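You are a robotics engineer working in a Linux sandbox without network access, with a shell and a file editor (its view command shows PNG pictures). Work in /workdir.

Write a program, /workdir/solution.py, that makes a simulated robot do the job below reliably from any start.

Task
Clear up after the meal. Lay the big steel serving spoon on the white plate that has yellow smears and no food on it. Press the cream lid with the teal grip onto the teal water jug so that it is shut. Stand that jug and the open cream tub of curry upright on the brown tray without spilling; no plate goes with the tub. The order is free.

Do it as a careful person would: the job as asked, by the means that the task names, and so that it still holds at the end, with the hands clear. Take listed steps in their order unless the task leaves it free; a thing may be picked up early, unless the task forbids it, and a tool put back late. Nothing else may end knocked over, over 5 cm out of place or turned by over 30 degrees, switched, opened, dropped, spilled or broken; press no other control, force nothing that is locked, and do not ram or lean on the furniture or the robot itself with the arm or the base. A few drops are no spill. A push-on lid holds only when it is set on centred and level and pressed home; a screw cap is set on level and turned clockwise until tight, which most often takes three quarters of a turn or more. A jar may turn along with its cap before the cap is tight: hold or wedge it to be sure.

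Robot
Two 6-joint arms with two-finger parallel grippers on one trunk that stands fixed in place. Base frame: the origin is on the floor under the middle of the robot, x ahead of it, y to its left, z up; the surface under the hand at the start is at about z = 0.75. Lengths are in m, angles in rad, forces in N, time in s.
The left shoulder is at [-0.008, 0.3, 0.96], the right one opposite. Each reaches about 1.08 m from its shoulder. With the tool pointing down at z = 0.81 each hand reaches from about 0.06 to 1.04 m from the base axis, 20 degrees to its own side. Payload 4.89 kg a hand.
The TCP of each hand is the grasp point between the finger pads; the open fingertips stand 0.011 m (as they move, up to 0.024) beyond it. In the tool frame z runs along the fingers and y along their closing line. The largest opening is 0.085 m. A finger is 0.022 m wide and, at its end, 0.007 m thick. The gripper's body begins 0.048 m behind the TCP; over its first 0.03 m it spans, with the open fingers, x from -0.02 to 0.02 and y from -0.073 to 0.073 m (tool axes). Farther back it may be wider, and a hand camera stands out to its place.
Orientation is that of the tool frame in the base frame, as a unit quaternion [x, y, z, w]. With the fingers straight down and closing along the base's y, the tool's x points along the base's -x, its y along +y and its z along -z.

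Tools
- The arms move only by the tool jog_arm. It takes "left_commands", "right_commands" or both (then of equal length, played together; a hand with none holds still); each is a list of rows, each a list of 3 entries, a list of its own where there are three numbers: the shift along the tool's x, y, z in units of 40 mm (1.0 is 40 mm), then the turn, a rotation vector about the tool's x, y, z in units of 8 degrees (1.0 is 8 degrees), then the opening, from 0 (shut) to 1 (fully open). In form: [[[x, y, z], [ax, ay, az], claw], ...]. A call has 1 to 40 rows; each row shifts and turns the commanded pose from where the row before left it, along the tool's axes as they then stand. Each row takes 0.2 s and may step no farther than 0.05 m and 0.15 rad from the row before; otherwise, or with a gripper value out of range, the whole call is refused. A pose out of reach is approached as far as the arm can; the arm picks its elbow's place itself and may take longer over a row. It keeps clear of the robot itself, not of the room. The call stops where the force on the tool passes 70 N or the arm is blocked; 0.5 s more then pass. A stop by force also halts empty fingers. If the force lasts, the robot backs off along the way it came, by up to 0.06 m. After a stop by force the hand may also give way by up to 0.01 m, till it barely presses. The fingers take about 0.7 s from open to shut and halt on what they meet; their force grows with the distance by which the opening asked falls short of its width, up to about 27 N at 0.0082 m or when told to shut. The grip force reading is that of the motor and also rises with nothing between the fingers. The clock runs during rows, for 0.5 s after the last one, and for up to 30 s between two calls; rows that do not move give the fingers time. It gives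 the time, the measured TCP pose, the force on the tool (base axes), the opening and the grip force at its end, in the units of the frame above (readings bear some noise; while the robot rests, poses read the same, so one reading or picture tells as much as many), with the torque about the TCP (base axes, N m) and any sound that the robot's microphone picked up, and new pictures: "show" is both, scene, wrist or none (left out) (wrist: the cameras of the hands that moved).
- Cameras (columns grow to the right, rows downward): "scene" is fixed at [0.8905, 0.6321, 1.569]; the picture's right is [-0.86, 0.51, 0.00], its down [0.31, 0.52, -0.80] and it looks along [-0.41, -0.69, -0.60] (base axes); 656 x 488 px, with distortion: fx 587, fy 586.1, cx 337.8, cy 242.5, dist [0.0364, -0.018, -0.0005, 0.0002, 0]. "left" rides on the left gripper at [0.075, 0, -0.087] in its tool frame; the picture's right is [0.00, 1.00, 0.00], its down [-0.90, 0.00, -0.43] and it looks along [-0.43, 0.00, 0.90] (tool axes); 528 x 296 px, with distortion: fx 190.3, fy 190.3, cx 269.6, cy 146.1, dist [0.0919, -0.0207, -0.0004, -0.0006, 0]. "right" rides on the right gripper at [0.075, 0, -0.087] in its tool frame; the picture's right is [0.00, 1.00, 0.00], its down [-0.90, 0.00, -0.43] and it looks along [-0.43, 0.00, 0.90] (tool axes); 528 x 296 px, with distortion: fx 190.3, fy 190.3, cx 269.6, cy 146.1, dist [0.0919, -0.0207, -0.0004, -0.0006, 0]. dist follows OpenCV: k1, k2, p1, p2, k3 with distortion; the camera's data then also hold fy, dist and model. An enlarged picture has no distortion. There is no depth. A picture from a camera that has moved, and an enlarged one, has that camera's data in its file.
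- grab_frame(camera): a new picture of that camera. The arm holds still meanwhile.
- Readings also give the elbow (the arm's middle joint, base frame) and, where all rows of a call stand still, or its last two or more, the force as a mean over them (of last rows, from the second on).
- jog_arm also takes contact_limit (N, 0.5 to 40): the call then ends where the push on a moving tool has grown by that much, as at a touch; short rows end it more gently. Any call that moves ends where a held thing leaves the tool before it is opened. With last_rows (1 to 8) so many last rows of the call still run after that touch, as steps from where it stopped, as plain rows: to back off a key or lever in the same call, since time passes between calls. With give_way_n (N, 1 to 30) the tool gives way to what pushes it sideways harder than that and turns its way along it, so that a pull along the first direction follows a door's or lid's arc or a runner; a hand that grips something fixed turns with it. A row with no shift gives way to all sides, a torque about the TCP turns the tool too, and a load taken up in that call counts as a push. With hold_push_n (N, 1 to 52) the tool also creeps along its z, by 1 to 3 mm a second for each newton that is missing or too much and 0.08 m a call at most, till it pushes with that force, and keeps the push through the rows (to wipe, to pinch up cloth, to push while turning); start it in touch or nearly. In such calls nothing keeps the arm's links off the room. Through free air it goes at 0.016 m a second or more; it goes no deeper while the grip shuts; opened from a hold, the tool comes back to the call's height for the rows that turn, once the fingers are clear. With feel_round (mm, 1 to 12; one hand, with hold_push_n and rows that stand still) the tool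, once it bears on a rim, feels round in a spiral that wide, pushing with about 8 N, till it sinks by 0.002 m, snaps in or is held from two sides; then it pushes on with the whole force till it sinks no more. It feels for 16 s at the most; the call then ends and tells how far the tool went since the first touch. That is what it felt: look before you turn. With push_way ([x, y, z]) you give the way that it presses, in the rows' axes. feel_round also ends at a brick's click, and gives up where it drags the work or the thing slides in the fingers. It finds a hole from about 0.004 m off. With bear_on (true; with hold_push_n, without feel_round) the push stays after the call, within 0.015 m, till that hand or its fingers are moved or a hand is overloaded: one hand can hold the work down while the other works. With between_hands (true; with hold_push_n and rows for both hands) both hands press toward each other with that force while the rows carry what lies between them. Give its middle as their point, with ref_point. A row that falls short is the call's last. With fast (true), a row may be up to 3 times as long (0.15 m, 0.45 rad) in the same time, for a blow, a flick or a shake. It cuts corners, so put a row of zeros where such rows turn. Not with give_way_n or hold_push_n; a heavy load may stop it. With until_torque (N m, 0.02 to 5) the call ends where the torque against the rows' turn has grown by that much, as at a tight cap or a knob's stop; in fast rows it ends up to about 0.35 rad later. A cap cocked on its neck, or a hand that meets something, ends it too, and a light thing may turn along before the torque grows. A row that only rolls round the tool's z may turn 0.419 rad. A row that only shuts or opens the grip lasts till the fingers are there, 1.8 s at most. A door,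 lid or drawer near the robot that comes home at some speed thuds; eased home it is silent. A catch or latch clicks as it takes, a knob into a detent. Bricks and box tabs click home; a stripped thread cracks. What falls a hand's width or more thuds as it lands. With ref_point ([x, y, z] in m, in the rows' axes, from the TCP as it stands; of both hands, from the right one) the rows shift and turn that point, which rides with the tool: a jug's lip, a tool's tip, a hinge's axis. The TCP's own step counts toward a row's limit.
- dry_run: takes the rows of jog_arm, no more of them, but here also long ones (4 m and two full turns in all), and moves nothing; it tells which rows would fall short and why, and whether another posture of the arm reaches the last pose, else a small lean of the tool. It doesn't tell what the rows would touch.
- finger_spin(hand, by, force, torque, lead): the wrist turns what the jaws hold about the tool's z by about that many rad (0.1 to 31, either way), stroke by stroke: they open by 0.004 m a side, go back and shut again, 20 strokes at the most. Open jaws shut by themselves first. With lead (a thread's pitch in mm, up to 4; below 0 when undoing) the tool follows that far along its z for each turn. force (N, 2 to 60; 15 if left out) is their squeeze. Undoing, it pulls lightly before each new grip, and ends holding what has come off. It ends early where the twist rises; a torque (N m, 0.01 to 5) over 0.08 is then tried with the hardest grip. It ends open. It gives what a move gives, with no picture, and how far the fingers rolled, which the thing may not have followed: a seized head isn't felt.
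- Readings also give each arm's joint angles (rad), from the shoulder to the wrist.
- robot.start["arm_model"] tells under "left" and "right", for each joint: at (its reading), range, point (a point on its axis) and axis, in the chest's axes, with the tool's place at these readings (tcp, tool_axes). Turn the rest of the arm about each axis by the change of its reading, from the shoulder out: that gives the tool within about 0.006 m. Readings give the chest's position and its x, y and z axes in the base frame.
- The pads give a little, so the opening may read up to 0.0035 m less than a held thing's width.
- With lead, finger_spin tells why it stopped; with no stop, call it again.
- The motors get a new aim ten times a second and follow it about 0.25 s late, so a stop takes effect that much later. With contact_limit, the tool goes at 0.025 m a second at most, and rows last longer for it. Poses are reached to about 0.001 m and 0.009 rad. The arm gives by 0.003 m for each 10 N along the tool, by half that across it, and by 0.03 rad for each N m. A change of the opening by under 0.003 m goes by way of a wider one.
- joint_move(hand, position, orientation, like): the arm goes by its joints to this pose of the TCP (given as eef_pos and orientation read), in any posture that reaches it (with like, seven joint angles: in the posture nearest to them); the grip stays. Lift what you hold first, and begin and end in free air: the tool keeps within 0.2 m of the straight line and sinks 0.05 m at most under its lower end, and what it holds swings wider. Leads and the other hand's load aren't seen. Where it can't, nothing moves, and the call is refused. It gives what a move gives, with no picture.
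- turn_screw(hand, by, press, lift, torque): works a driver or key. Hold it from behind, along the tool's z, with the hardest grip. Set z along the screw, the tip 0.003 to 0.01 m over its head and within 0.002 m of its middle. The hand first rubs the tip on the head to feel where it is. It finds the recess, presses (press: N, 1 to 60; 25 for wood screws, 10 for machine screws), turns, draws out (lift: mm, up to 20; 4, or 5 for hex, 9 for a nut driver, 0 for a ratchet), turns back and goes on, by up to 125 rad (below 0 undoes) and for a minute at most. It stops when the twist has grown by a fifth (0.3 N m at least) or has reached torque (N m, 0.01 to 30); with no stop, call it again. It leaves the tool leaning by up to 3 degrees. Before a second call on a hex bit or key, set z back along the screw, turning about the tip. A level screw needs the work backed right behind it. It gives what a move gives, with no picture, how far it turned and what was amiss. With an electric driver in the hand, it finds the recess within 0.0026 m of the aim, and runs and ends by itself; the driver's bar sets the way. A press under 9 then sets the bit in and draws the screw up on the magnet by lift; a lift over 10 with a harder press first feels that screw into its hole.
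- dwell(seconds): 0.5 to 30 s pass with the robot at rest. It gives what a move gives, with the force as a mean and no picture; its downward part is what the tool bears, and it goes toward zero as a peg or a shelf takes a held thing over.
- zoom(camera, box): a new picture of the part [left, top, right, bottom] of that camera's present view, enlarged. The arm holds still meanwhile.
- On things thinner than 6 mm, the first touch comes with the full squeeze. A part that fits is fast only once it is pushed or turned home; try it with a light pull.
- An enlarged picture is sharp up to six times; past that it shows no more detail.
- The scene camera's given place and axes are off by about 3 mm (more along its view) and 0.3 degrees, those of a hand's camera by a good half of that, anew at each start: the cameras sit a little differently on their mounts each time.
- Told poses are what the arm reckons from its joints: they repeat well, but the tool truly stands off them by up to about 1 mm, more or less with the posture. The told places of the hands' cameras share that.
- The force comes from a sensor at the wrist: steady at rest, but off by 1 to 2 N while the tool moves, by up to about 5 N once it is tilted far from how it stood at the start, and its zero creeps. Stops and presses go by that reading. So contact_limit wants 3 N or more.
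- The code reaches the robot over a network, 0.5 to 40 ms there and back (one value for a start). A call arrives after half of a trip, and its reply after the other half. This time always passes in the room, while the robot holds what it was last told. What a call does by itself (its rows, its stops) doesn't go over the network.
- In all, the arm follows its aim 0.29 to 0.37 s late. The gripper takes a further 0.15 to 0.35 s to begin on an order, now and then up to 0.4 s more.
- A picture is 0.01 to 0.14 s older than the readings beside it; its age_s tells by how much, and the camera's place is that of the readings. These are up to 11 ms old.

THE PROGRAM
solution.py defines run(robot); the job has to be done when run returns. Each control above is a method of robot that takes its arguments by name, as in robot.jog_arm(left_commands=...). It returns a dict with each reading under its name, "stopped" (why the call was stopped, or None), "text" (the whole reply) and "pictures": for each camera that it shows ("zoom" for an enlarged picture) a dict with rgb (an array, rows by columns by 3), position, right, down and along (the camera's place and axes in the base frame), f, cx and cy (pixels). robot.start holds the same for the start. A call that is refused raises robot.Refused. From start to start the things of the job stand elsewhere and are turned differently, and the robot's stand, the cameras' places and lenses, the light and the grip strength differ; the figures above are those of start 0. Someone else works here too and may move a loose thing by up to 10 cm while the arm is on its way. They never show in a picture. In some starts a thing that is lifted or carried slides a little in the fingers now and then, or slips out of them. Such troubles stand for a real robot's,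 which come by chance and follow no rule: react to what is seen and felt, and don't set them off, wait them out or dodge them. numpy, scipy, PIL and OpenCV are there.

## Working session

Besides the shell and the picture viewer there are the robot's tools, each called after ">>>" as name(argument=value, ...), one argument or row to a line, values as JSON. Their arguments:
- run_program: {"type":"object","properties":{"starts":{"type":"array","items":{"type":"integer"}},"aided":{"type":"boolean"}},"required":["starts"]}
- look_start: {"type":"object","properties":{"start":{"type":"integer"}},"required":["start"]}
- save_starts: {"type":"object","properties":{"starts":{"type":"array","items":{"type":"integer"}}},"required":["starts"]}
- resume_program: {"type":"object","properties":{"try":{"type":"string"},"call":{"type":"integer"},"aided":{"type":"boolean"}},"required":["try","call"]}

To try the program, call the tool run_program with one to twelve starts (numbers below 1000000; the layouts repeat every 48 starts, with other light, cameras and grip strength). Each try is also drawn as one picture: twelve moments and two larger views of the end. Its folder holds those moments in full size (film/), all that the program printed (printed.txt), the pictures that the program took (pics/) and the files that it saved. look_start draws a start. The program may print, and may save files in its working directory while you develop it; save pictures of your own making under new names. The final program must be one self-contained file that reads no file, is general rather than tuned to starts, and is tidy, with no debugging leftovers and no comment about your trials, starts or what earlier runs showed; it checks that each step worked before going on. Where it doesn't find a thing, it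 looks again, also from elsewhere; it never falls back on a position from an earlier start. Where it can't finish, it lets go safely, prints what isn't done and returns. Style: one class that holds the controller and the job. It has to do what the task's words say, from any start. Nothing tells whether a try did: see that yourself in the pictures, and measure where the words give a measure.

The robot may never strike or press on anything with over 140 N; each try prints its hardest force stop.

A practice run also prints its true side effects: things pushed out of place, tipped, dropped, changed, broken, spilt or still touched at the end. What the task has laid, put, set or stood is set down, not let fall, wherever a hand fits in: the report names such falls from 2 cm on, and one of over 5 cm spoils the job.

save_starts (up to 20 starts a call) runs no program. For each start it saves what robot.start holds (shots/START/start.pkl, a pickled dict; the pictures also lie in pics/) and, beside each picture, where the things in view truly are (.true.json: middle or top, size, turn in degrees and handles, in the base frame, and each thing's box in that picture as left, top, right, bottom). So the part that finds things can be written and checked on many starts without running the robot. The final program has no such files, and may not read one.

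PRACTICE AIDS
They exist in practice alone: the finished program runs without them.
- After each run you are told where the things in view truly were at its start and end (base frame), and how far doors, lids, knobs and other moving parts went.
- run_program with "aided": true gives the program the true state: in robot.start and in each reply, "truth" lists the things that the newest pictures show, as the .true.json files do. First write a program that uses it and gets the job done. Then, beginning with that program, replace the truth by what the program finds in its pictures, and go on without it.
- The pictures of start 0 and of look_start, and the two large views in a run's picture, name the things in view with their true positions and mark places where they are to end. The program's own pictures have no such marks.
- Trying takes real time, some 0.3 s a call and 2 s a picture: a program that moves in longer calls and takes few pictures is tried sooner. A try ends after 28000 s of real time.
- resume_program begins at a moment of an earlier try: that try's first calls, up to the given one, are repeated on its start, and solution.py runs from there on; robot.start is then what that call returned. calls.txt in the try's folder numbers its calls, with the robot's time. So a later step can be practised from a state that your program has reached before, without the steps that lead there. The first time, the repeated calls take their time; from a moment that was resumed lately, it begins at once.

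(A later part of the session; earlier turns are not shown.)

```bash
cd /workdir && python3 dev/summ.py 009
```

```text
009_start10
   GRASP spoon MOVED ('serving spoon', 0.208) [0.767, -0.107, 0.78] -125.0 -> [0.777, -0.097, 0.774] -128.0 2
   SETBACK the spoon has slid in the fingers
   SETBACK the fingers did not get hold of the spoon
   SETBACK the fingers did not get hold of the spoon
   SEARCH ['spoon']
   SEARCH ['spoon']
   SEARCH ['spoon']
   SEARCH ['spoon']
   SETBACK the spoon is not seen clearly
   SEARCH ['spoon']
   SEARCH ['spoon']
   SEARCH ['spoon']
   SEARCH ['spoon']
   SETBACK the spoon is not seen clearly
009_start13
   SETBACK the lid has slid in the fingers
   SETBACK the lid has slid in the fingers
   RELEASE spoon MOVED ('serving spoon', 0.208) [0.37, -0.192, 0.772] -48.0 -> [0.374, -0.196, 0.77] -48.0 6
   GRASP tub MOVED ('food tub', 0.136) [0.799, -0.295, 0.788] -52.0 -> [0.802, -0.298, 0.788] -52.0 0
   SETBACK the tub slipped out of the fingers
009_start17
   SETBACK the jug has slid in the fingers
   SETBACK the jug has slid in the fingers
   SETBACK the jug has slid in the fingers
   RELEASE spoon MOVED ('serving spoon', 0.208) [0.322, -0.239, 0.772] -44.0 -> [0.327, -0.243, 0.77] -45.0 6
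   DO tub MOVED ('jug lid', 0.162) [0.551, -0.47, 0.997] 2.0 -> [0.613, -0.515, 0.997] -53.0 0
   DO tub MOVED ('water jug', 0.241) [0.528, -0.471, 0.869] 2.0 -> [0.599, -0.497, 0.869] -53.0 0
009_start18
   RELEASE spoon MOVED ('serving spoon', 0.208) [0.32, -0.242, 0.772] -48.0 -> [0.324, -0.245, 0.77] -48.0 6
009_start19
   GRASP spoon MOVED ('serving spoon', 0.208) [0.717, -0.107, 0.78] -125.0 -> [0.727, -0.098, 0.774] -130.0 2
   SETBACK the spoon has slid in the fingers
   SETBACK the fingers did not get hold of the spoon
   SETBACK the fingers did not get hold of the spoon
   RELEASE spoon MOVED ('serving spoon', 0.208) [0.32, -0.186, 0.775] -43.0 -> [0.329, -0.192, 0.77] -43.0 6
     -> has_moved True
     -> has_moved True
009_start2
   RELEASE spoon MOVED ('serving spoon', 0.208) [0.32, -0.191, 0.772] -46.0 -> [0.325, -0.195, 0.77] -47.0 6
009_start5
   GRASP spoon MOVED ('serving spoon', 0.208) [0.717, -0.057, 0.78] -125.0 -> [0.72, -0.053, 0.778] -125.0 2
   SETBACK the spoon has slid in the fingers
('jug', 'DO') 21 low [0.86 0.86 0.88 0.88] med 0.9 false [] err [0.8 1.6 5.6 2.3]
('jug', 'RELEASE') 8 low [0.86 0.88 0.89 0.89] med 0.9 false [] err [1.  1.1 1.9 2.6]
('jug', 'SEARCH') 8 low [0.83 0.88 0.88 0.91] med 0.92 false [] err [1.6 1.9 2.  1.3]
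('lid', 'DO') 10 low [0.79 0.79 0.82 0.85] med 0.88 false [] err [1.7 1.6 1.9 1.2]
('lid', 'RELEASE') 8 low [0.85 0.89 0.89 0.89] med 0.92 false [] err [1.1 1.  3.  0.7]
('lid', 'REVIEW') 9 low [0.78 0.81 0.82 0.83] med 0.83 false [0.31] err [3.3 4.9 1.  0.5]
('lid', 'SEARCH') 8 low [0.99 0.99 0.99 0.99] med 0.99 false [] err [  2.     3.2    0.77 270.08]
('other jug', 'SEARCH') 8 low [0.59 0.74 0.89 0.94] med 0.96 false [0.25 0.29] err [2.4 4.6 0.  0. ]
('plate', 'HAS_MOVED') 19 low [0.46 0.46 0.52 0.52] med 0.6 false [0.39 0.55] err [4.6 2.4 1.8 0. ]
('plate', 'REVIEW') 9 low [0.79 0.86 0.87 0.88] med 0.9 false [] err [3.4 2.1 0.  0. ]
('plate', 'SEARCH') 8 low [0.83 0.9  0.9  0.93] med 0.94 false [0.83] err [3.9 1.6 0.  0. ]
('spoon', 'DO') 44 low [0.4  0.51 0.52 0.53] med 0.7 false [0.41 0.45] err [ 6.7  7.  10.8  3.5]
('spoon', 'RELEASE') 9 low [0.63 0.75 0.77 0.77] med 0.79 false [] err [ 6.4  7.9 12.9  1.2]
('spoon', 'REVIEW') 9 low [0.69 0.75 0.8  0.8 ] med 0.82 false [] err [ 6.3  5.2 17.   3.7]
('spoon', 'SEARCH') 8 low [0.74 0.81 0.82 0.82] med 0.82 false [0.5  0.64] err [ 8.1  2.9 14.   0.6]
('tray', 'HAS_MOVED') 20 low [0.32 0.32 0.38 0.41] med 0.54 false [0.45 0.46] err [ 7.6 14.1  0.   0.8]
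('tray', 'REVIEW') 10 low [0.54 0.6  0.62 0.63] med 0.65 false [0.46 0.47] err [7.3 8.  0.  0.7]
('tray', 'SEARCH') 8 low [0.79 0.79 0.82 0.82] med 0.83 false [] err [2.1 6.4 0.  0.5]
('tub', 'DO') 10 low [0.91 0.93 0.93 0.94] med 0.94 false [] err [1.8 2.8 1.6 0.9]
('tub', 'RELEASE') 8 low [0.99 1.   1.   1.  ] med 1.0 false [] err [0.8 1.6 1.8 0.5]
('tub', 'REVIEW') 11 low [0.4  0.47 0.61 0.65] med 0.95 false [] err [ 6.   4.6  0.  89.8]
('tub', 'SEARCH') 28 low [0.45 0.46 0.51 0.51] med 0.58 false [0.43] err [6.4 2.7 1.  0.8]
('jug', 'grasp') 11 [0.71 0.72 0.72 0.73] [0.64 1.   1.64]
('jug', 'genexpr') 19 [0.28 0.28 0.29 0.29] [10.59  2.49 21.33]
('lid', 'grasp') 10 [0.67 0.7  0.71 0.71] [1.38 1.52 1.92]
('lid', 'genexpr') 18 [0.58 0.59 0.59 0.61] [1.35 1.66 4.81]
('spoon', 'grasp') 19 [0.48 0.48 0.53 0.57] [ 5.6   7.66 18.11]
('spoon', 'genexpr') 23 [0.38 0.41 0.44 0.45] [17.19 20.68 21.2 ]
('tub', 'grasp') 9 [0.8  0.84 0.84 0.84] [1.31 2.3  2.72]
('tub', 'genexpr') 17 [0.64 0.66 0.67 0.68] [4.17 6.54 5.65]
{'cost jug': (0.2, 0.3), 'lower jug': (-10.2, 1.0), 'cost lid': (2.2, 3.2), 'lower lid': (-4.3, 23.0), 'cost spoon': (0.0, 0.7), 'lower spoon': (-14.4, 12.7), 'cost tub': (0.2, 1.4), 'lower tub': (-3.2, 0.7)}
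```

```bash
cd /workdir && ls && wc -l src/*.py && cat src/a_head.py src/b_vision.py
```

```text
dev
pics
runs
shots
solution.py
src
start0
view
   80 src/a_head.py
  259 src/b_vision.py
  119 src/c_plan.py
  402 src/d_job.py
  860 total
"""Clear up after the meal: jug and curry tub onto the tray, lid onto the jug, spoon onto its plate.

Things are found by matching their outlines and colours in the pictures.
A place is (x, y, z, turn, pitch, roll): of a thing's outline, or of a hand's TCP.
At (0, 0, 0) a hand points down and closes along y, with its camera on the near side.
Lengths are in m, angles in degrees, forces in N.
"""
import itertools
import re
from collections import namedtuple

import cv2
import numpy as np
from scipy.spatial.transform import Rotation

TABLE = 0.75
SIDES = {"left": 1, "right": -1}
TOOL_FLIP = np.array([-1.0, 1.0, -1.0])  # between the axes of a hand's place and those of its tool frame


# ---------------------------------------------------------------- geometry

def place(xy, z, turn=0.0, pitch=0.0, roll=0.0):
    return np.array([xy[0], xy[1], z, turn, pitch, roll], float)


def raised(at, by):
    return at + np.array([0, 0, by, 0, 0, 0])


def toward(angle):
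    return np.stack([np.cos(np.radians(angle)), np.sin(np.radians(angle))], -1)


def bearing(vector):
    return np.degrees(np.arctan2(vector[..., 1], vector[..., 0]))


def wrapped(angle):
    return (angle + 180.0) % 360.0 - 180.0


def unit(vectors):
    return vectors / np.linalg.norm(vectors, axis=-1, keepdims=True)


def apart(a, b):
    return float(np.hypot(a[0] - b[0], a[1] - b[1]))


def axes(at):
    """Rotation matrices of one place or of many. A positive pitch lowers the +x end."""
    turns = Rotation.from_euler("ZYX", at[..., 3:].reshape(-1, 3), degrees=True)
    return turns.as_matrix().reshape(*at.shape[:-1], 3, 3)


def angles(matrix):
    return Rotation.from_matrix(matrix).as_euler("ZYX", degrees=True)


def spread(at, points):
    """Where points given in a place's own axes lie, for one place or for many."""
    return at[..., None, :3] + np.asarray(points) @ np.swapaxes(axes(at), -1, -2)


def joined(at, offset):
    """Where a place given in another place's own axes lies. Either may be many."""
    position = at[..., :3] + (axes(at) @ offset[..., :3, None])[..., 0]
    return np.concatenate([position, angles(axes(at) @ axes(offset))], -1)


def inverse(at):
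    return np.r_[-at[:3] @ axes(at), angles(axes(at).T)]


def backed(at, by):
    """A hand's place drawn back along its fingers."""
    return joined(at, place((0, 0), by))


# ---------------------------------------------------------------- what the things look like

Shape = namedtuple("Shape", "heights points tangents colour patch halo turns tilt")


def arc(radius, start=0.0, end=360.0, centre=(0.0, 0.0)):
    return np.array(centre) + np.array(radius) * toward(np.linspace(start, end, 60))


def rounded_box(length, width, corner):
    inner = np.array([length, width]) / 2 - corner
    line = np.vstack([arc(corner, a, a + 90, inner * np.sign(toward(a + 45))) for a in (0, 90, 180, 270)])
    return np.vstack([line, line[:1]])


def spouted(radius, tip):
    return np.vstack([(tip, 0), arc(radius, 21, 339), (tip, 0)])


def grid(xs, ys, z):
    return np.array([(x, y, z) for x in xs for y in ys])


def level(points, z):
    return np.c_[points, np.full(len(points), z)]


def traced(lines, count):
    """Evenly spaced points of some lines, with their tangents."""
    lines = [line if line.shape[1] == 3 else level(line, 0.0) for line in lines]
    starts = np.vstack([line[:-1] for line in lines])
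    steps = np.vstack([np.diff(line, axis=0) for line in lines])
    lengths = np.linalg.norm(steps, axis=1)
    ends = np.cumsum(lengths)
    marks = (np.arange(count) + 0.5) / count * ends[-1]
    i = np.searchsorted(ends, marks)
    tangents = steps[i] / lengths[i, None]
    return starts[i] + tangents * (marks - ends[i] + lengths[i])[:, None], tangents


def dotted(line, z, count=16):
    return traced([level(line, z)], count)[0]


def shape(heights, lines, colour=None, patch=None, halo=None, turns=range(0, 360, 4), tilt=0.0):
    """An outline and the heights over the table at which to seek it. Its colour is on the patch, not on the halo."""
    return Shape(heights, *traced(lines, 180), colour, patch, halo, turns, tilt)


SPOON_SIDE = np.array([(-105, 0), (-100, 5), (-91, 8.5), (-80, 9.8), (-60, 9), (-40, 7.2), (-20, 5.6),
                       (0, 4.7), (20, 4.6), (36, 5), (46, 8.5)]) / 1000
SHAPES = {
    "tray": shape([0.02], [rounded_box(0.428, 0.318, 0.042), level(rounded_box(0.392, 0.282, 0.03), -0.016)],
                  "brown", dotted(rounded_box(0.41, 0.3, 0.04), 0, 32), dotted(rounded_box(0.45, 0.34, 0.05), 0, 32),
                  range(-90, 90, 2)),
    "jug": shape([0.22], [spouted(0.0753, 0.106), arc(0.0722, 25, 335)],
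                 "teal", grid(np.linspace(-0.106, -0.086, 5), (-0.004, 0.004), -0.014), dotted(arc(0.045), -0.014)),
    "lid": shape([0.016, 0.034, 0.226], [spouted(0.0745, 0.107)],
                 "teal", grid(np.linspace(-0.018, 0.018, 9), (0,), 0.008), dotted(arc(0.042), 0.008)),
    "tub": shape([0.067], [rounded_box(0.141, 0.1335, 0.026), rounded_box(0.13, 0.1225, 0.022)],
                 "curry", grid(np.linspace(-0.04, 0.04, 5), np.linspace(-0.036, 0.036, 5), -0.04),
                 dotted(rounded_box(0.135, 0.128, 0.022), -0.04), range(-90, 90, 4)),
    "spoon": shape([0.036, 0.023, 0.01],
                   [SPOON_SIDE, SPOON_SIDE * (1, -1), arc((0.029, 0.0273), -160, 160, (0.075, 0))],
                   "steel", dotted(arc(0.018, centre=(0.075, 0)), 0), dotted(arc(0.038, -150, 150, (0.075, 0)), 0),
                   range(0, 360, 3), tilt=3.0),
    "plate": shape([0.027], [arc(0.0925), arc(0.0895)], turns=[0]),
    "other jug": shape([0.243], [arc(0.081)], "pink", dotted(arc(0.065), 0), dotted(arc(0.1), 0), [0]),
}
# The edges of an open finger's pad that its hand's camera sees, in the axes of the hand's place.
PAD_EDGES = np.array([(-11.3, 43.5, -11), (-11.3, 43.5, 27.6), (-11.3, 51.8, 27.6), (-11.3, 51.8, -11),
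                      (-11.3, 43.5, -11), (11.3, 43.5, -11), (11.3, 43.5, 20)]) / 1000
PADS = shape([], [PAD_EDGES, PAD_EDGES * (1, -1, 1)])
# Bounds of log(red / green) and of log(green / blue), with the light's own tint taken out.
COLOURS = {
    "teal": ((-2.0, -0.14), (-0.13, 0.2)),
    "curry": ((0.1, 0.7), (0.7, 9.0)),
    "brown": ((0.07, 0.38), (0.02, 0.33)),
    "pink": ((0.17, 0.6), (-0.25, 0.04)),
    "steel": ((0.05, 0.19), (0.08, 0.31)),
}


# ---------------------------------------------------------------- finding things in pictures

def developed(picture):
    """The picture with its logarithm and its white-balanced tints added."""
    light = np.log(picture["rgb"].astype(np.float32) + 6)
    smooth = cv2.GaussianBlur(light, (0, 0), 0.9)
    tint = smooth[..., :2] - smooth[..., 1:]
    pale = (smooth[..., 1] >= np.percentile(smooth[..., 1], 60)) & (np.abs(tint).max(-1) < 0.3)
    if pale.any():
        tint = tint - np.median(tint[pale], axis=0)
    return dict(picture, light=light, tint=tint)


def project(picture, points):
    """Column and row of points in a picture, and whether they are in view."""
    rays = points - picture["position"]
    depth = np.maximum(rays @ picture["along"], 1e-3)
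    x, y = rays @ picture["right"] / depth, rays @ picture["down"] / depth
    r2 = np.minimum(x * x + y * y, 3.0)
    k1, k2, p1, p2, k3 = picture.get("dist", np.zeros(5))
    radial = 1 + r2 * (k1 + r2 * (k2 + r2 * k3))
    u = picture["cx"] - 0.5 + picture["f"] * (x * radial + 2 * p1 * x * y + p2 * (r2 + 2 * x * x))
    v = picture["cy"] - 0.5 + picture.get("fy", picture["f"]) * (y * radial + p1 * (r2 + 2 * y * y) + 2 * p2 * x * y)
    rows, columns = picture["rgb"].shape[:2]
    return u, v, (r2 < 3.0) & (u > 1) & (u < columns - 2) & (v > 1) & (v < rows - 2)


def sample(picture, image, points):
    """An image's values at a two-dimensional array of points, and whether they are in view."""
    u, v, seen = project(picture, points)
    return cv2.remap(image, u.astype(np.float32), v.astype(np.float32), cv2.INTER_LINEAR,
                     borderMode=cv2.BORDER_REPLICATE), seen


def pixel_size(picture, at):
    return float(np.linalg.norm(at[:3] - picture["position"]) / picture["f"])


def level_grid(at, count, cell):
    """A square of level points round a place; x grows along its first index, y along its second."""
    offsets = np.arange(-count, count + 1) * cell
    return np.dstack(np.meshgrid(at[0] + offsets, at[1] + offsets, [at[2]], indexing="ij"))


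def colour_mask(picture, colour):
    low, high = np.transpose(COLOURS[colour])
    return ((picture["tint"] > low) & (picture["tint"] < high)).all(-1).astype(np.float32)


def edge_maps(picture, plane, blur, ways):
    """For each of so many directions, how clearly an edge faces that way at each point of a plane."""
    top, seen = sample(picture, cv2.GaussianBlur(picture["light"], (0, 0), blur), plane)
    gx, gy = (cv2.Sobel(top, cv2.CV_32F, *order, scale=1 / 8) for order in ((0, 1), (1, 0)))
    cos, sin = (gx * gx - gy * gy).mean(-1), (2 * gx * gy).mean(-1)
    power = np.hypot(cos, sin) + 1e-12
    clear = power / (power + 0.012 ** 2) * cv2.erode(seen.astype(np.float32), None)
    return [cv2.dilate(clear * np.maximum((cos * c + sin * s) / power, 0) ** 6, np.ones((3, 3)))
            for c, s in toward(np.arange(ways) * 360 / ways).astype(np.float32)]


def candidates(picture, name, near, radius, most):
    """(score, place) where a thing's outline and colour fit best, within a radius and at the same height."""
    form, ways = SHAPES[name], 18
    size = np.linalg.norm(form.points, axis=1).max() + 0.02
    cell = max(0.9 * pixel_size(picture, near), size / 70, radius / 200)
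    inner, border = int(radius / cell) + 1, int(size / cell) + 2
    plane = level_grid(near, inner + border, cell)
    edges = edge_maps(picture, plane, max(0.6, 0.5 * cell / pixel_size(picture, near)), ways)
    if form.colour:
        coloured = np.multiply(*sample(picture, colour_mask(picture, form.colour), plane + (0, 0, form.patch[0, 2])))

    def gathered(maps, points):
        total = np.zeros((2 * inner + 1,) * 2, np.float32)
        for image, (i, j) in zip(maps, np.rint(points[:, :2] / cell).astype(int) + border):
            total += image[i:i + 2 * inner + 1, j:j + 2 * inner + 1]
        return total / len(points)

    scores = []
    for turn in form.turns:
        turned = axes(place((0, 0), 0, turn)).T
        facing = np.rint((bearing(form.tangents[::2] @ turned) + 90) * ways / 180).astype(int) % ways
        score = gathered([edges[k] for k in facing], form.points[::2] @ turned)
        if form.colour:
            patch, halo = (gathered(itertools.repeat(coloured), p @ turned) for p in (form.patch, form.halo))
            score *= (0.3 + 0.7 * patch) * (1 - 0.7 * halo)
        scores.append(score)
    best, best_turn = np.max(scores, axis=0), np.argmax(scores, axis=0)
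    found = []
    for _ in range(most):
        i, j = np.unravel_index(best.argmax(), best.shape)
        if best[i, j] < 0.2:
            break
        found.append((best[i, j], place(plane[i + border, j + border], near[2], form.turns[best_turn[i, j]])))
        cv2.circle(best, (int(j), int(i)), int(0.25 * size / cell), 0, -1)
    return found


def edge_strengths(picture, image, form, places, span):
    """How much more the light changes across an outline than along it, at each point of it."""
    points = spread(places, form.points)
    rays = unit(points - picture["position"])
    across = unit(np.cross(rays, form.tangents @ np.swapaxes(axes(places), -1, -2)))

    def change(way):
        (a, seen), (b, _) = (sample(picture, image, points + s * way) for s in (span, -span))
        return np.sqrt(((a - b) ** 2).mean(-1)) * seen

    return np.maximum(change(across) - 2 * change(np.cross(rays, across)), 0)


def fitted(picture, form, at, slack):
    """A place moved onto the picture's edges; `slack` is how far each of its six numbers may be off."""
    pixel = pixel_size(picture, at)
    random = np.random.default_rng(0)
    sight = (at[:2] - picture["position"][:2]) / (at[2] - picture["position"][2])
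    for span, share in ((max(0.002, 1.3 * pixel), 1.0), (max(0.0007, 0.8 * pixel), 0.4)):
        image = cv2.GaussianBlur(picture["light"], (0, 0), 0.7 * span / pixel)
        width = np.multiply(slack, share)
        for _ in range(8):
            steps = random.normal(size=(120, 6)) * width
            tries = at + steps
            tries[:, :2] += steps[:, 2:3] * sight
            scores = np.log1p(edge_strengths(picture, image, form, tries, span) / 0.04).mean(-1)
            best = np.argsort(scores)[-15:]
            at, width = tries[best].mean(0), 0.3 * width + 0.7 * np.sqrt((steps[best] ** 2).mean(0))
    return at


def outline_shown(picture, form, at):
    """The share of an outline that shows at a place."""
    pixel = pixel_size(picture, at)
    span = max(0.001, pixel)
    image = cv2.GaussianBlur(picture["light"], (0, 0), 0.7 * span / pixel)
    return float(np.minimum(edge_strengths(picture, image, form, at[None], span) / 0.04, 1).mean())


def likeness(picture, form, at):
    """The share of an outline that shows at a place, lessened where the colours do not suit."""
    score = outline_shown(picture, form, at)
    if form.colour:
        mask = colour_mask(picture, form.colour)
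        patch, halo = (coloured[seen].sum() / max(seen.sum(), 1) for coloured, seen in
                       (sample(picture, mask, spread(at[None], p)) for p in (form.patch, form.halo)))
        score *= min(1.0, 0.2 + 1.6 * patch) * (1 - 0.7 * halo)
    return score


def ranked(pairs):
    return sorted(pairs, key=lambda pair: -pair[0])


def sightings(picture, name, near, radius, most):
    """(likeness, place) of what looks like a thing within a radius, the best first."""
    form = SHAPES[name]
    rough = [pair for height in form.heights
             for pair in candidates(picture, name, place(near, TABLE + height), radius, most)]
    found = []
    for _, at in ranked(rough)[:most]:
        shift = max(0.002, 1.2 * pixel_size(picture, at))
        close = np.linalg.norm(at[:3] - picture["position"]) < 0.35  # only then does its size tell its height
        at = fitted(picture, form, at, (shift, shift, 0.002 * close, 2.5, form.tilt * close, 0))
        found.append((likeness(picture, form, at), at))
    return ranked(found)


def plate_marks(picture, plate):
    """The shares of a plate that are smeared yellow and that are covered with food."""
    plane = level_grid(raised(plate, -0.01), 40, 0.002)
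    tint, seen = sample(picture, picture["tint"], plane)
    inside = seen & (np.linalg.norm(plane[..., :2] - plate[:2], axis=-1) < 0.078)
    red, yellow = cv2.GaussianBlur(tint, (0, 0), 0.8)[inside].T
    food = (red > 0.14) & (yellow > 0.28)
    smeared = ~food & (red > -0.1) & (yellow > np.percentile(yellow, 20) + 0.07)
    return float(smeared.mean()), float(food.mean())
```

```bash
cd /workdir && cat src/c_plan.py
```

```text
# ---------------------------------------------------------------- grips, room for the arm, routes

# Grips are hand places in the thing's axes, spots are the thing's places in the axes of what it goes onto.
Chore = namedtuple("Chore", "words onto grips spots opening widths touch open_vessel")
Plan = namedtuple("Plan", "cost name hand grip spot")


def wall_grips(walls, z, slant):
    """Pinches of a vessel's wall, given by direction and distance, with the camera on either side."""
    return [place(distance * toward(way), z, way + 90 * side, 0, slant * side)
            for way, distance in walls for side in (-1, 1)]


def tray_spots(z):
    return np.array([place((x, y), z, turn) for x in (-0.1, 0.1) for y in (-0.035, 0, 0.035)
                     for turn in range(0, 360, 15)])


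CHORES = {
    "jug": Chore("stand the jug on the tray", "tray",
                 wall_grips([(way, 0.0725) for way in (90, 270, 60, 120, 240, 300)], -0.024, 2), tray_spots(0.202),
                 opening=0.5, widths=(0.001, 0.012), touch=9, open_vessel=True),
    "lid": Chore("press the lid onto the jug", "jug",
                 [place((0, 0), 0.014, turn) for turn in (4, 184)], np.array([place((0, 0), 0.004)]),
                 opening=0.4, widths=(0.004, 0.013), touch=4, open_vessel=False),
    "spoon": Chore("lay the serving spoon on the smeared plate", "plate",
                   [place((x, 0), 0.003, turn) for x in (0.005, -0.025, 0.03, -0.05) for turn in (0, 180)],
                   np.array([place(-0.034 * toward(turn), 0.002, turn, 9) for turn in range(135, 226, 15)]),
                   opening=0.33, widths=(0.004, 0.022), touch=3, open_vessel=False),
    "tub": Chore("stand the curry tub on the tray", "tray",
                 wall_grips([(0, 0.0625), (180, 0.0625), (90, 0.058), (270, 0.058)], -0.002, 19), tray_spots(0.047),
                 opening=0.35, widths=(0.001, 0.009), touch=4, open_vessel=True),
}
HOVER = 0.15  # how far a hand stands back from a grip to look at the thing
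LIFT = 0.046  # clears plates and the tray's rim
# Things as upright cylinders (x, y, radius), with their foot and top measured from the outline.
BULKS = {
    "tub": ([(0, 0, 0.086)], -0.063, 0.0),
    "jug": ([(0, 0, 0.077), (-0.1, 0, 0.027), (0.085, 0, 0.023)], -0.218, 0.0),
    "lid": ([(0, 0, 0.076), (0.085, 0, 0.023)], -0.016, 0.014),
    "spoon": ([(-0.085, 0, 0.02), (-0.03, 0, 0.02), (0.075, 0, 0.03)], -0.016, 0.005),
    "other jug": ([(0, 0, 0.09)], -0.243, 0.02),
}
HAND_BULK = np.array([(0, 0, -0.024, 0.03), (0, 0.04, 0.02, 0.035), (0, -0.04, 0.02, 0.035), (-0.075, 0, 0.06, 0.04)])


def cylinders(name, at, top):
    """Rows (x, y, z, radius) of a thing at a place, with the z of their top or of their foot."""
    circles, *ends = BULKS[name]
    circles = np.array(circles)
    return np.c_[spread(at, level(circles[:, :2], ends[top])), circles[:, 2]]


def arm_pose(hand, places):
    """The way the arm points, points along its wrist and forearm, and the reach to spare outward and inward."""
    side, link, offset = SIDES[hand], 0.408, 0.134
    base, up = np.array([0.06, 0.42 * side, 0.96]), axes(places)[..., 2]
    wrist = places[..., :3] + 0.242 * up
    out = np.linalg.norm((wrist - base)[..., :2], axis=-1)
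    way = bearing(wrist - base) + side * np.degrees(np.arcsin(np.minimum(offset / out, 1)))
    across = toward(way + 90) @ np.eye(2, 3)
    knuckle = wrist - 0.1 * unit(np.cross(across, up))
    forearm = knuckle + side * offset * across
    span = np.linalg.norm(forearm - base, axis=-1)
    bend = np.sqrt(np.maximum(link ** 2 - span ** 2 / 4, 0))[..., None]
    elbow = (base + forearm) / 2 + bend * np.cross(unit(forearm - base), across)
    points = [wrist, knuckle] + [forearm + share * (elbow - forearm) for share in (0, 0.25, 0.5, 0.75, 1)]
    return way, np.stack(points, -2), np.stack([2 * link - 0.015 - span, out - 0.2], -1)


def unwound(hand, places):
    """The same places, their turns counted so that the wrist passes no end stop between any two."""
    way, places = arm_pose(hand, places)[0], places.copy()
    places[..., 3] = way + wrapped(places[..., 3] - way)
    return places


def crowding(hand, places, obstacles, bulk=HAND_BULK):
    """A cost for each place: near 0 with room to spare, 1 at an obstacle or at the end of the arm's range."""
    way, links, reach = arm_pose(hand, places)
    roll = (170 - np.abs(wrapped(places[..., 3] - way))) / 500
    feet = np.concatenate([spread(places, bulk[:, :3]), links - (0, 0, 0.05)], -2)[..., None, :]
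    radii = np.r_[bulk[:, 3], np.full(links.shape[-2], 0.06)][:, None]
    beside = np.linalg.norm(feet[..., :2] - obstacles[:, :2], axis=-1) - radii - obstacles[:, 3]
    gaps = np.maximum(beside, feet[..., 2] - obstacles[:, 2]).min(-1, initial=1.0)
    return np.exp(-np.concatenate([gaps, reach, roll[..., None]], -1) / 0.01).sum(-1)


def route(hand, start, goal, obstacles, bulk=HAND_BULK, low=False):
    """The cost and the places of the best of many curves that bend aside and upward; only a little if `low`."""
    ends = unwound(hand, np.array([start, goal]))
    aside = toward(bearing(goal - start) + 90)
    t = np.linspace(0, 1, 31)[:, None]
    weights = np.hstack([(1 - t) ** 3, t ** 3, 3 * t * (1 - t) ** 2, 3 * t ** 2 * (1 - t)])
    curves = []
    for bend, rise in itertools.product(np.linspace(-0.25, 0.25, 11), [0.03] if low else [0, 0.06, 0.12, 0.2, 0.3]):
        pulls = ends + place(bend * aside, 0)
        pulls[:, 2] = ends[:, 2].max() + rise
        curves.append(weights @ np.vstack([ends, pulls]))
    curves = np.array(curves)
    tight = crowding(hand, curves, obstacles, bulk)
    lengths = np.linalg.norm(np.diff(curves[..., :3], axis=1), axis=-1).sum(-1)
    costs = tight.max(-1) - tight[:, 0] + np.minimum(tight, 1).mean(-1) + 0.2 * lengths
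    return costs.min(), curves[costs.argmin()]


def jog_rows(path, step, claw):
    """Rows for jog_arm that follow a path by so many m each at the most, and turn at a pace to match."""
    changes = np.diff(path, axis=0)
    efforts = np.maximum(np.linalg.norm(changes[:, :3], axis=1) / step,
                         np.linalg.norm(changes[:, 3:], axis=1) / min(7.0, 220 * step))
    marks = np.r_[0, np.cumsum(efforts + 1e-9)]
    even = np.linspace(0, marks[-1], int(np.ceil(marks[-1])) + 1)
    places = np.transpose([np.interp(even, marks, column) for column in path.T])
    tools = axes(places) * TOOL_FLIP
    return [[(shift @ a / 0.04).tolist(), (Rotation.from_matrix(a.T @ b).as_rotvec(degrees=True) / 8).tolist(), claw]
            for shift, a, b in zip(np.diff(places[:, :3], axis=0), tools, tools[1:])]
```

```bash
cd /workdir && cat src/d_job.py
```

```text
# ---------------------------------------------------------------- the controller and the job

# Where a hand waits, out of the other's way and with the table in view.
POSTS = {hand: place((0.36, 0.62 * side), 1.3, -62 * side, -25) for hand, side in SIDES.items()}
LOOKOUTS = [("right", place((0.55, -0.09), 1.21, 0, 24)), ("right", place((0.58, -0.25), 1.22, 90, 12)),
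            ("left", place((0.55, 0.15), 1.25, 0, 15)), ("left", place((0.45, 0.0), 1.2, -90, 5))]
SURE = 0.6  # the likeness from which a thing counts as seen
TOO_TIGHT = 5.0  # the crowding from which a move is not tried


class Setback(Exception):
    """A step did not work out."""


class ClearUp:
    """One hand works at a time while the other waits at its post and watches."""

    def __init__(self, robot):
        self.robot = robot
        self.state = robot.start
        self.hand = "left"
        self.claws = dict.fromkeys(SIDES, 1.0)
        self.camera_errors = {hand: [] for hand in SIDES}
        self.things = {}
        self.underplate = None
        self.load = None  # the plan of the thing in the fingers
        self.misses = []  # grips at which the fingers got no hold
        self.snapped = False

    # ------------------------------------------------------------ moving

    def here(self, hand=None):
        hand = hand or self.hand
        tool = Rotation.from_quat(self.state[f"{hand}_orientation"]).as_matrix()
        return np.r_[self.state[f"{hand}_eef_pos"], angles(tool * TOOL_FLIP)]

    def width(self):
        return self.state[f"{self.hand}_gripper_width"]

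    def listen(self):
        """The lid snaps as it goes home and pops as it comes off."""
        for sound in re.findall(r"\b(snap|pop)\b", " ".join(re.findall("heard.*", self.state["text"]))):
            self.snapped = sound == "snap"

    def jog(self, rows, **options):
        """Plays rows with the working hand and tells whether they ended at a touch."""
        for first in range(0, len(rows), 40):
            self.state = self.robot.jog_arm(**{f"{self.hand}_commands": rows[first:first + 40]}, **options)
            stopped = self.state["stopped"] or ""
            self.listen()
            if self.load and ("left the tool" in stopped or self.width() < CHORES[self.load.name].widths[0] / 2):
                lost, self.load = self.load, None
                self.things[lost.name] = joined(self.here(), inverse(lost.grip))
                raise Setback(f"the {lost.name} slipped out of the fingers")
            if "as was asked" in stopped:
                return True
            if stopped:
                raise Setback(stopped)
        return False

    def hold_still(self, rows=1, **options):
        self.jog([[[0, 0, 0], [0, 0, 0], self.claws[self.hand]]] * rows, **options)

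    def set_claw(self, opening):
        self.claws[self.hand] = opening
        self.hold_still()

    def move(self, goal, step=0.03, **options):
        """Goes straight toward a place and tells whether it ended at a touch."""
        path = unwound(self.hand, np.array([self.here(), goal]))
        return self.jog(jog_rows(path, step, self.claws[self.hand]), **options)

    def arrive(self, goal):
        """Makes up what a move fell short by."""
        if np.linalg.norm((self.here() - goal)[:3]) > 0.0015:
            self.move(goal, 0.01)
        if np.linalg.norm((self.here() - goal)[:3]) > 0.01:
            raise Setback("the hand did not get to its place")

    def obstacles(self, but=None):
        return np.vstack([np.empty((0, 4))] + [cylinders(name, at, top=True) for name, at in self.things.items()
                                               if name in BULKS and name != but])

    def laden(self, name, grip):
        """The obstacles and the hand's bulk while it holds a thing."""
        return self.obstacles(but=name), np.vstack([HAND_BULK, cylinders(name, inverse(grip), top=False)])

    def travel(self, goal):
        """Goes to a place round the things on the table; slowly and low with an open vessel."""
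        gently = bool(self.load) and CHORES[self.load.name].open_vessel
        room = self.laden(self.load.name, self.load.grip) if self.load else [self.obstacles()]
        cost, path = route(self.hand, self.here(), goal, *room, low=gently)
        if cost > TOO_TIGHT:
            raise Setback("the hand has no clear way")
        self.jog(jog_rows(path, 0.02 if gently else 0.04, self.claws[self.hand]))
        self.arrive(goal)

    def use(self, hand):
        if hand != self.hand:
            self.travel(POSTS[self.hand])
            self.hand = hand

    # ------------------------------------------------------------ looking

    def corrected(self, camera, picture):
        if self.camera_errors.get(camera):
            error = axes(self.here(camera)) @ np.median(self.camera_errors[camera], axis=0)
            return dict(picture, position=picture["position"] - error)
        return picture

    def frame(self, camera):
        """A whole picture. Open fingers in it tell how their camera truly sits on its mount."""
        picture = developed(self.robot.grab_frame(camera=camera)["pictures"][camera])
        if self.claws.get(camera) == 1.0:
            hand = self.here(camera)
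            pads = fitted(picture, PADS, hand, (0.002, 0.002, 0.003, 0, 0, 0))
            self.camera_errors[camera].append((pads - hand)[:3] @ axes(hand))
        return self.corrected(camera, picture)

    def enlarged(self, camera, frame, name, at):
        """An enlarged picture of a thing's place, or None if that is mostly out of view."""
        outline = SHAPES[name].points
        u, v, seen = project(frame, spread(at, outline + 0.025 * unit(outline)))
        if seen.mean() < 0.3:
            return None
        rows, columns = frame["rgb"].shape[:2]
        box = np.clip([u.min(), v.min(), u.max() + 1, v.max() + 1], 0, [columns, rows] * 2).astype(int).tolist()
        return self.corrected(camera, developed(self.robot.zoom(camera=camera, box=box)["pictures"]["zoom"]))

    def is_the_plate(self, picture, at):
        if "plate" in self.things and apart(at, self.things["plate"]) < 0.03:
            return True
        if self.underplate is not None and apart(at, self.underplate) < 0.06:
            return False
        smeared, food = plate_marks(picture, at)
        return smeared > 0.08 and food < 0.08

    def sight(self, camera, frame, name, near, radius, most=3):
        """The place of a thing within a radius, borne out by an enlarged picture, or None."""
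        best, tried = (SURE, None), []
        for score, rough in sightings(frame, name, near, radius, most):
            if score < 0.3 or best[0] > 0.75:
                break
            if any(apart(rough, other) < 0.025 for other in tried):
                continue
            tried.append(rough)
            picture = self.enlarged(camera, frame, name, rough)
            for found in sightings(picture, name, rough, 0.03, 2) if picture else []:
                if found[0] > best[0] and (name != "plate" or self.is_the_plate(picture, found[1])):
                    best = found
        return best[1]

    def search(self, names):
        """Looks over the whole table, from one lookout after another, until these things are found."""
        missing = list(names)
        for hand, lookout in LOOKOUTS:
            self.use(hand)
            self.travel(lookout)
            frame = self.frame(hand)
            for name in tuple(missing):
                at = self.sight(hand, frame, name, lookout, 0.6, most=12)
                if at is not None:
                    self.things[name] = at
                    missing.remove(name)
                if self.underplate is None:
                    self.underplate = self.things.get("tub")
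            if not missing:
                return
        for name in missing:
            self.things.pop(name, None)

    def need(self, *names):
        if not all(name in self.things for name in names):
            self.search([name for name in names if name not in self.things])
        for name in names:
            if name not in self.things:
                raise Setback(f"the {name} is nowhere to be seen")

    def look_at(self, name):
        """Finds a thing anew with the working hand, else from elsewhere. Tells whether it is where it was."""
        before = self.things[name]
        at = self.sight(self.hand, self.frame(self.hand), name, before, 0.13)
        if at is None:
            self.search([name])
            self.need(name)
            return False
        if name == "tub":  # it looks the same after half a turn
            at[3] = before[3] + wrapped(2 * (at[3] - before[3])) / 2
        self.things[name] = at
        return apart(at, before) < 0.02 and (name == "plate" or abs(wrapped(at[3] - before[3])) < 12)

    def has_moved(self, name):
        """Whether the first camera that sees a thing sees it away from its place, which is then renewed."""
        for camera in sorted(SIDES, key=lambda hand: hand != self.hand):
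            at = self.sight(camera, self.frame(camera), name, self.things[name], 0.13)
            if at is not None:
                if apart(at, self.things[name]) < 0.022:
                    return False
                self.things[name] = at
                return True
        return False

    # ------------------------------------------------------------ handling

    def plan(self, name, hands=SIDES):
        """The hand, the grip and the spot that leave the most room for a thing's whole way."""
        chore, plans = CHORES[name], []
        goals = joined(self.things[chore.onto], chore.spots)
        for hand, (rank, grip) in itertools.product(hands, enumerate(chore.grips)):
            obstacles, bulk = self.laden(name, grip)
            ends = unwound(hand, joined(np.vstack([self.things[name], goals]), grip))
            costs = crowding(hand, ends, obstacles) + crowding(hand, backed(ends, HOVER), obstacles)
            costs += crowding(hand, raised(ends, LIFT), obstacles, bulk) + np.abs(ends[:, 3] - ends[0, 3]) / 2000
            costs[0] += 0.01 * rank + self.misses.count((name, *grip[:2]))
            for k in np.argsort(costs[1:])[:3]:
                way = route(hand, *raised(ends[[0, k + 1]], LIFT), obstacles, bulk, chore.open_vessel)[0]
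                plans.append(Plan(costs[0] + way + costs[k + 1], name, hand, grip, chore.spots[k]))
        best = min(plans, key=lambda plan: plan.cost)
        if best.cost > 2 * TOO_TIGHT:
            raise Setback(f"no hand has room to carry the {name}")
        return best

    def drop_place(self, plan):
        return joined(joined(self.things[CHORES[plan.name].onto], plan.spot), plan.grip)

    def inspect_goal(self, name):
        """Looks closely at what a thing goes onto, with the hand that is to carry it."""
        for _ in range(4):
            plan = self.plan(name)
            self.use(plan.hand)
            self.travel(backed(self.drop_place(plan), HOVER))
            if self.look_at(CHORES[name].onto):
                return
        raise Setback(f"the {CHORES[name].onto} is not seen clearly")

    def hover(self, name, hands):
        """Brings a hand over a thing until it sees it where it expected it."""
        for _ in range(4):
            plan = self.plan(name, hands)
            self.use(plan.hand)
            self.travel(backed(joined(self.things[name], plan.grip), HOVER))
            if self.look_at(name):
                return plan
        raise Setback(f"the {name} is not seen clearly")

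    def grasp(self, plan):
        name, chore = plan.name, CHORES[plan.name]
        grip = joined(self.things[name], plan.grip)
        self.claws[self.hand] = chore.opening
        self.move(backed(grip, 0.065))
        frame = self.frame(self.hand)
        close = fitted(frame, SHAPES[name], self.things[name], (0.001, 0.001, 0.002, 1, 0, 0))
        if outline_shown(frame, SHAPES[name], close) < 0.4:
            raise Setback(f"the {name} is no longer under the hand")
        if self.move(grip, 0.005, contact_limit=3.5):
            self.move(backed(self.here(), 0.002))
        if self.here()[2] < grip[2] + 0.016:
            self.set_claw(0.0)
        if not chore.widths[0] < self.width() < chore.widths[1]:
            self.misses.append((name, *plan.grip[:2]))
            raise Setback(f"the fingers did not get hold of the {name}")
        self.load = plan

    def seen_grip(self):
        """The grip as the hand's camera shows it now, or None if the load does not hang as it was taken."""
        hand, frame, form = self.here(), self.frame(self.hand), SHAPES[self.load.name]
        expected = joined(hand, inverse(self.load.grip))
        fits = [fitted(frame, form, raised(expected, -sunk), (0.003, 0.003, 0.003, 0, 0, 0))
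                for sunk in (0, 0.008, 0.016)]
        score, at = ranked((outline_shown(frame, form, at), at) for at in fits)[0]
        return joined(inverse(at), hand) if score > 0.3 else None

    def lift(self):
        self.move(raised(self.here(), LIFT), 0.01)
        grip = self.seen_grip()
        if grip is None or np.linalg.norm((grip - self.load.grip)[:3]) > 0.012:
            raise Setback(f"the {self.load.name} has slid in the fingers")

    def carry(self):
        """Brings the load over its spot, making up for a goal that has been moved and a load that has slid."""
        onto = CHORES[self.load.name].onto
        self.travel(raised(self.drop_place(self.load), LIFT))
        if onto != "jug" and self.has_moved(onto):  # the lid hides the jug, so its seat is felt
            self.travel(raised(self.drop_place(self.load), LIFT))
        grip = self.seen_grip()
        drop = self.drop_place(self.load if grip is None else self.load._replace(grip=grip))
        self.arrive(raised(drop, 0.032))
        return drop

    def lower(self, drop):
        """Lowers the load until it is borne and tells how far over the expected height that was."""
        if not self.move(raised(drop, -0.015), 0.0025, contact_limit=CHORES[self.load.name].touch):
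            raise Setback(f"nothing bears the {self.load.name}")
        return self.here()[2] - drop[2]

    def press_lid(self):
        for force in (30, 45):
            self.hold_still(8, hold_push_n=force)
            if self.snapped:
                return
        raise Setback("the lid did not snap home")

    def release(self):
        """Opens the fingers and draws them out, to where their camera shows what they held."""
        if self.load:
            name, self.things[self.load.name] = self.load.name, joined(self.here(), inverse(self.load.grip))
            self.load = None
            self.set_claw(CHORES[name].opening)
        elif self.claws[self.hand] == 0.0:
            self.set_claw(0.35)
        if self.claws[self.hand] < 1.0:
            clear = backed(self.here(), HOVER)
            self.move(clear)
            self.set_claw(1.0)
            self.arrive(clear)

    def put_back(self):
        """After a setback: sets the load down where it came from, else where it is, and frees the hand."""
        try:
            if self.load:
                home = joined(self.things[self.load.name], self.load.grip)
                floor = max(home[2], self.drop_place(self.load)[2])
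                self.move(raised(self.here(), max(0.0, floor + LIFT - self.here()[2])), 0.01)
                self.travel(raised(home, LIFT))
                self.lower(home)
        except Setback:
            if self.load:
                self.move(raised(self.here(), TABLE - self.here()[2]), 0.004, contact_limit=CHORES[self.load.name].touch)
        self.release()

    # ------------------------------------------------------------ the job

    def in_place(self, name):
        onto = CHORES[name].onto
        if name not in self.things or onto not in self.things:
            return False
        x, y, z = joined(inverse(self.things[onto]), self.things[name])[:3]
        if onto == "tray":
            return abs(x) < 0.135 and abs(y) < 0.08
        return np.hypot(x, y) < 0.06 and abs(z) < 0.03

    def is_done(self, name):
        return self.in_place(name) and (name != "lid" or self.snapped)

    def do(self, name):
        onto, hands = CHORES[name].onto, SIDES
        self.need(name, onto)
        if name == "jug" and self.in_place("lid"):
            raise Setback("the lid covers the jug's rim")
        if name == "lid":
            self.snapped = False
            if not self.is_done("jug"):
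                raise Setback("the jug has to stand on the tray first")
            if not self.in_place("lid"):
                self.inspect_goal(name)
                hands = [self.hand]
        self.grasp(self.hover(name, hands))
        self.lift()
        if self.lower(self.carry()) > 0.03:
            raise Setback(f"something is in the way on the {onto}")
        if name == "lid":
            self.press_lid()
        self.release()
        self.look_at(name)
        if not self.is_done(name):
            raise Setback(f"the {name} did not stay on the {onto}")

    def attempt(self, step, *arguments):
        """Runs a step and tells whether it worked."""
        try:
            step(*arguments)
            return True
        except (Setback, self.robot.Refused) as trouble:
            print(f"Setback: {trouble}.")
            return False

    def review(self):
        """Makes sure that everything is still where it was left."""
        self.use(LOOKOUTS[0][0])
        self.travel(LOOKOUTS[0][1])
        for name in ("tray", "tub", "lid", "plate", "spoon"):
            if name in self.things:
                self.has_moved(name)

    def work(self):
        self.attempt(self.search, ["tub", "other jug", "jug", "tray", "lid", "spoon", "plate"])
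        for _ in range(2):
            for name in CHORES:
                for _ in range(5):
                    if self.is_done(name) or self.attempt(self.do, name):
                        break
                    self.attempt(self.put_back)
            self.attempt(self.review)
            if all(map(self.is_done, CHORES)):
                break
        self.attempt(self.travel, POSTS[self.hand])
        undone = [chore.words for name, chore in CHORES.items() if not self.is_done(name)]
        print("Not done: " + "; ".join(undone) + "." if undone else "All done.")


def run(robot):
    ClearUp(robot).work()
```

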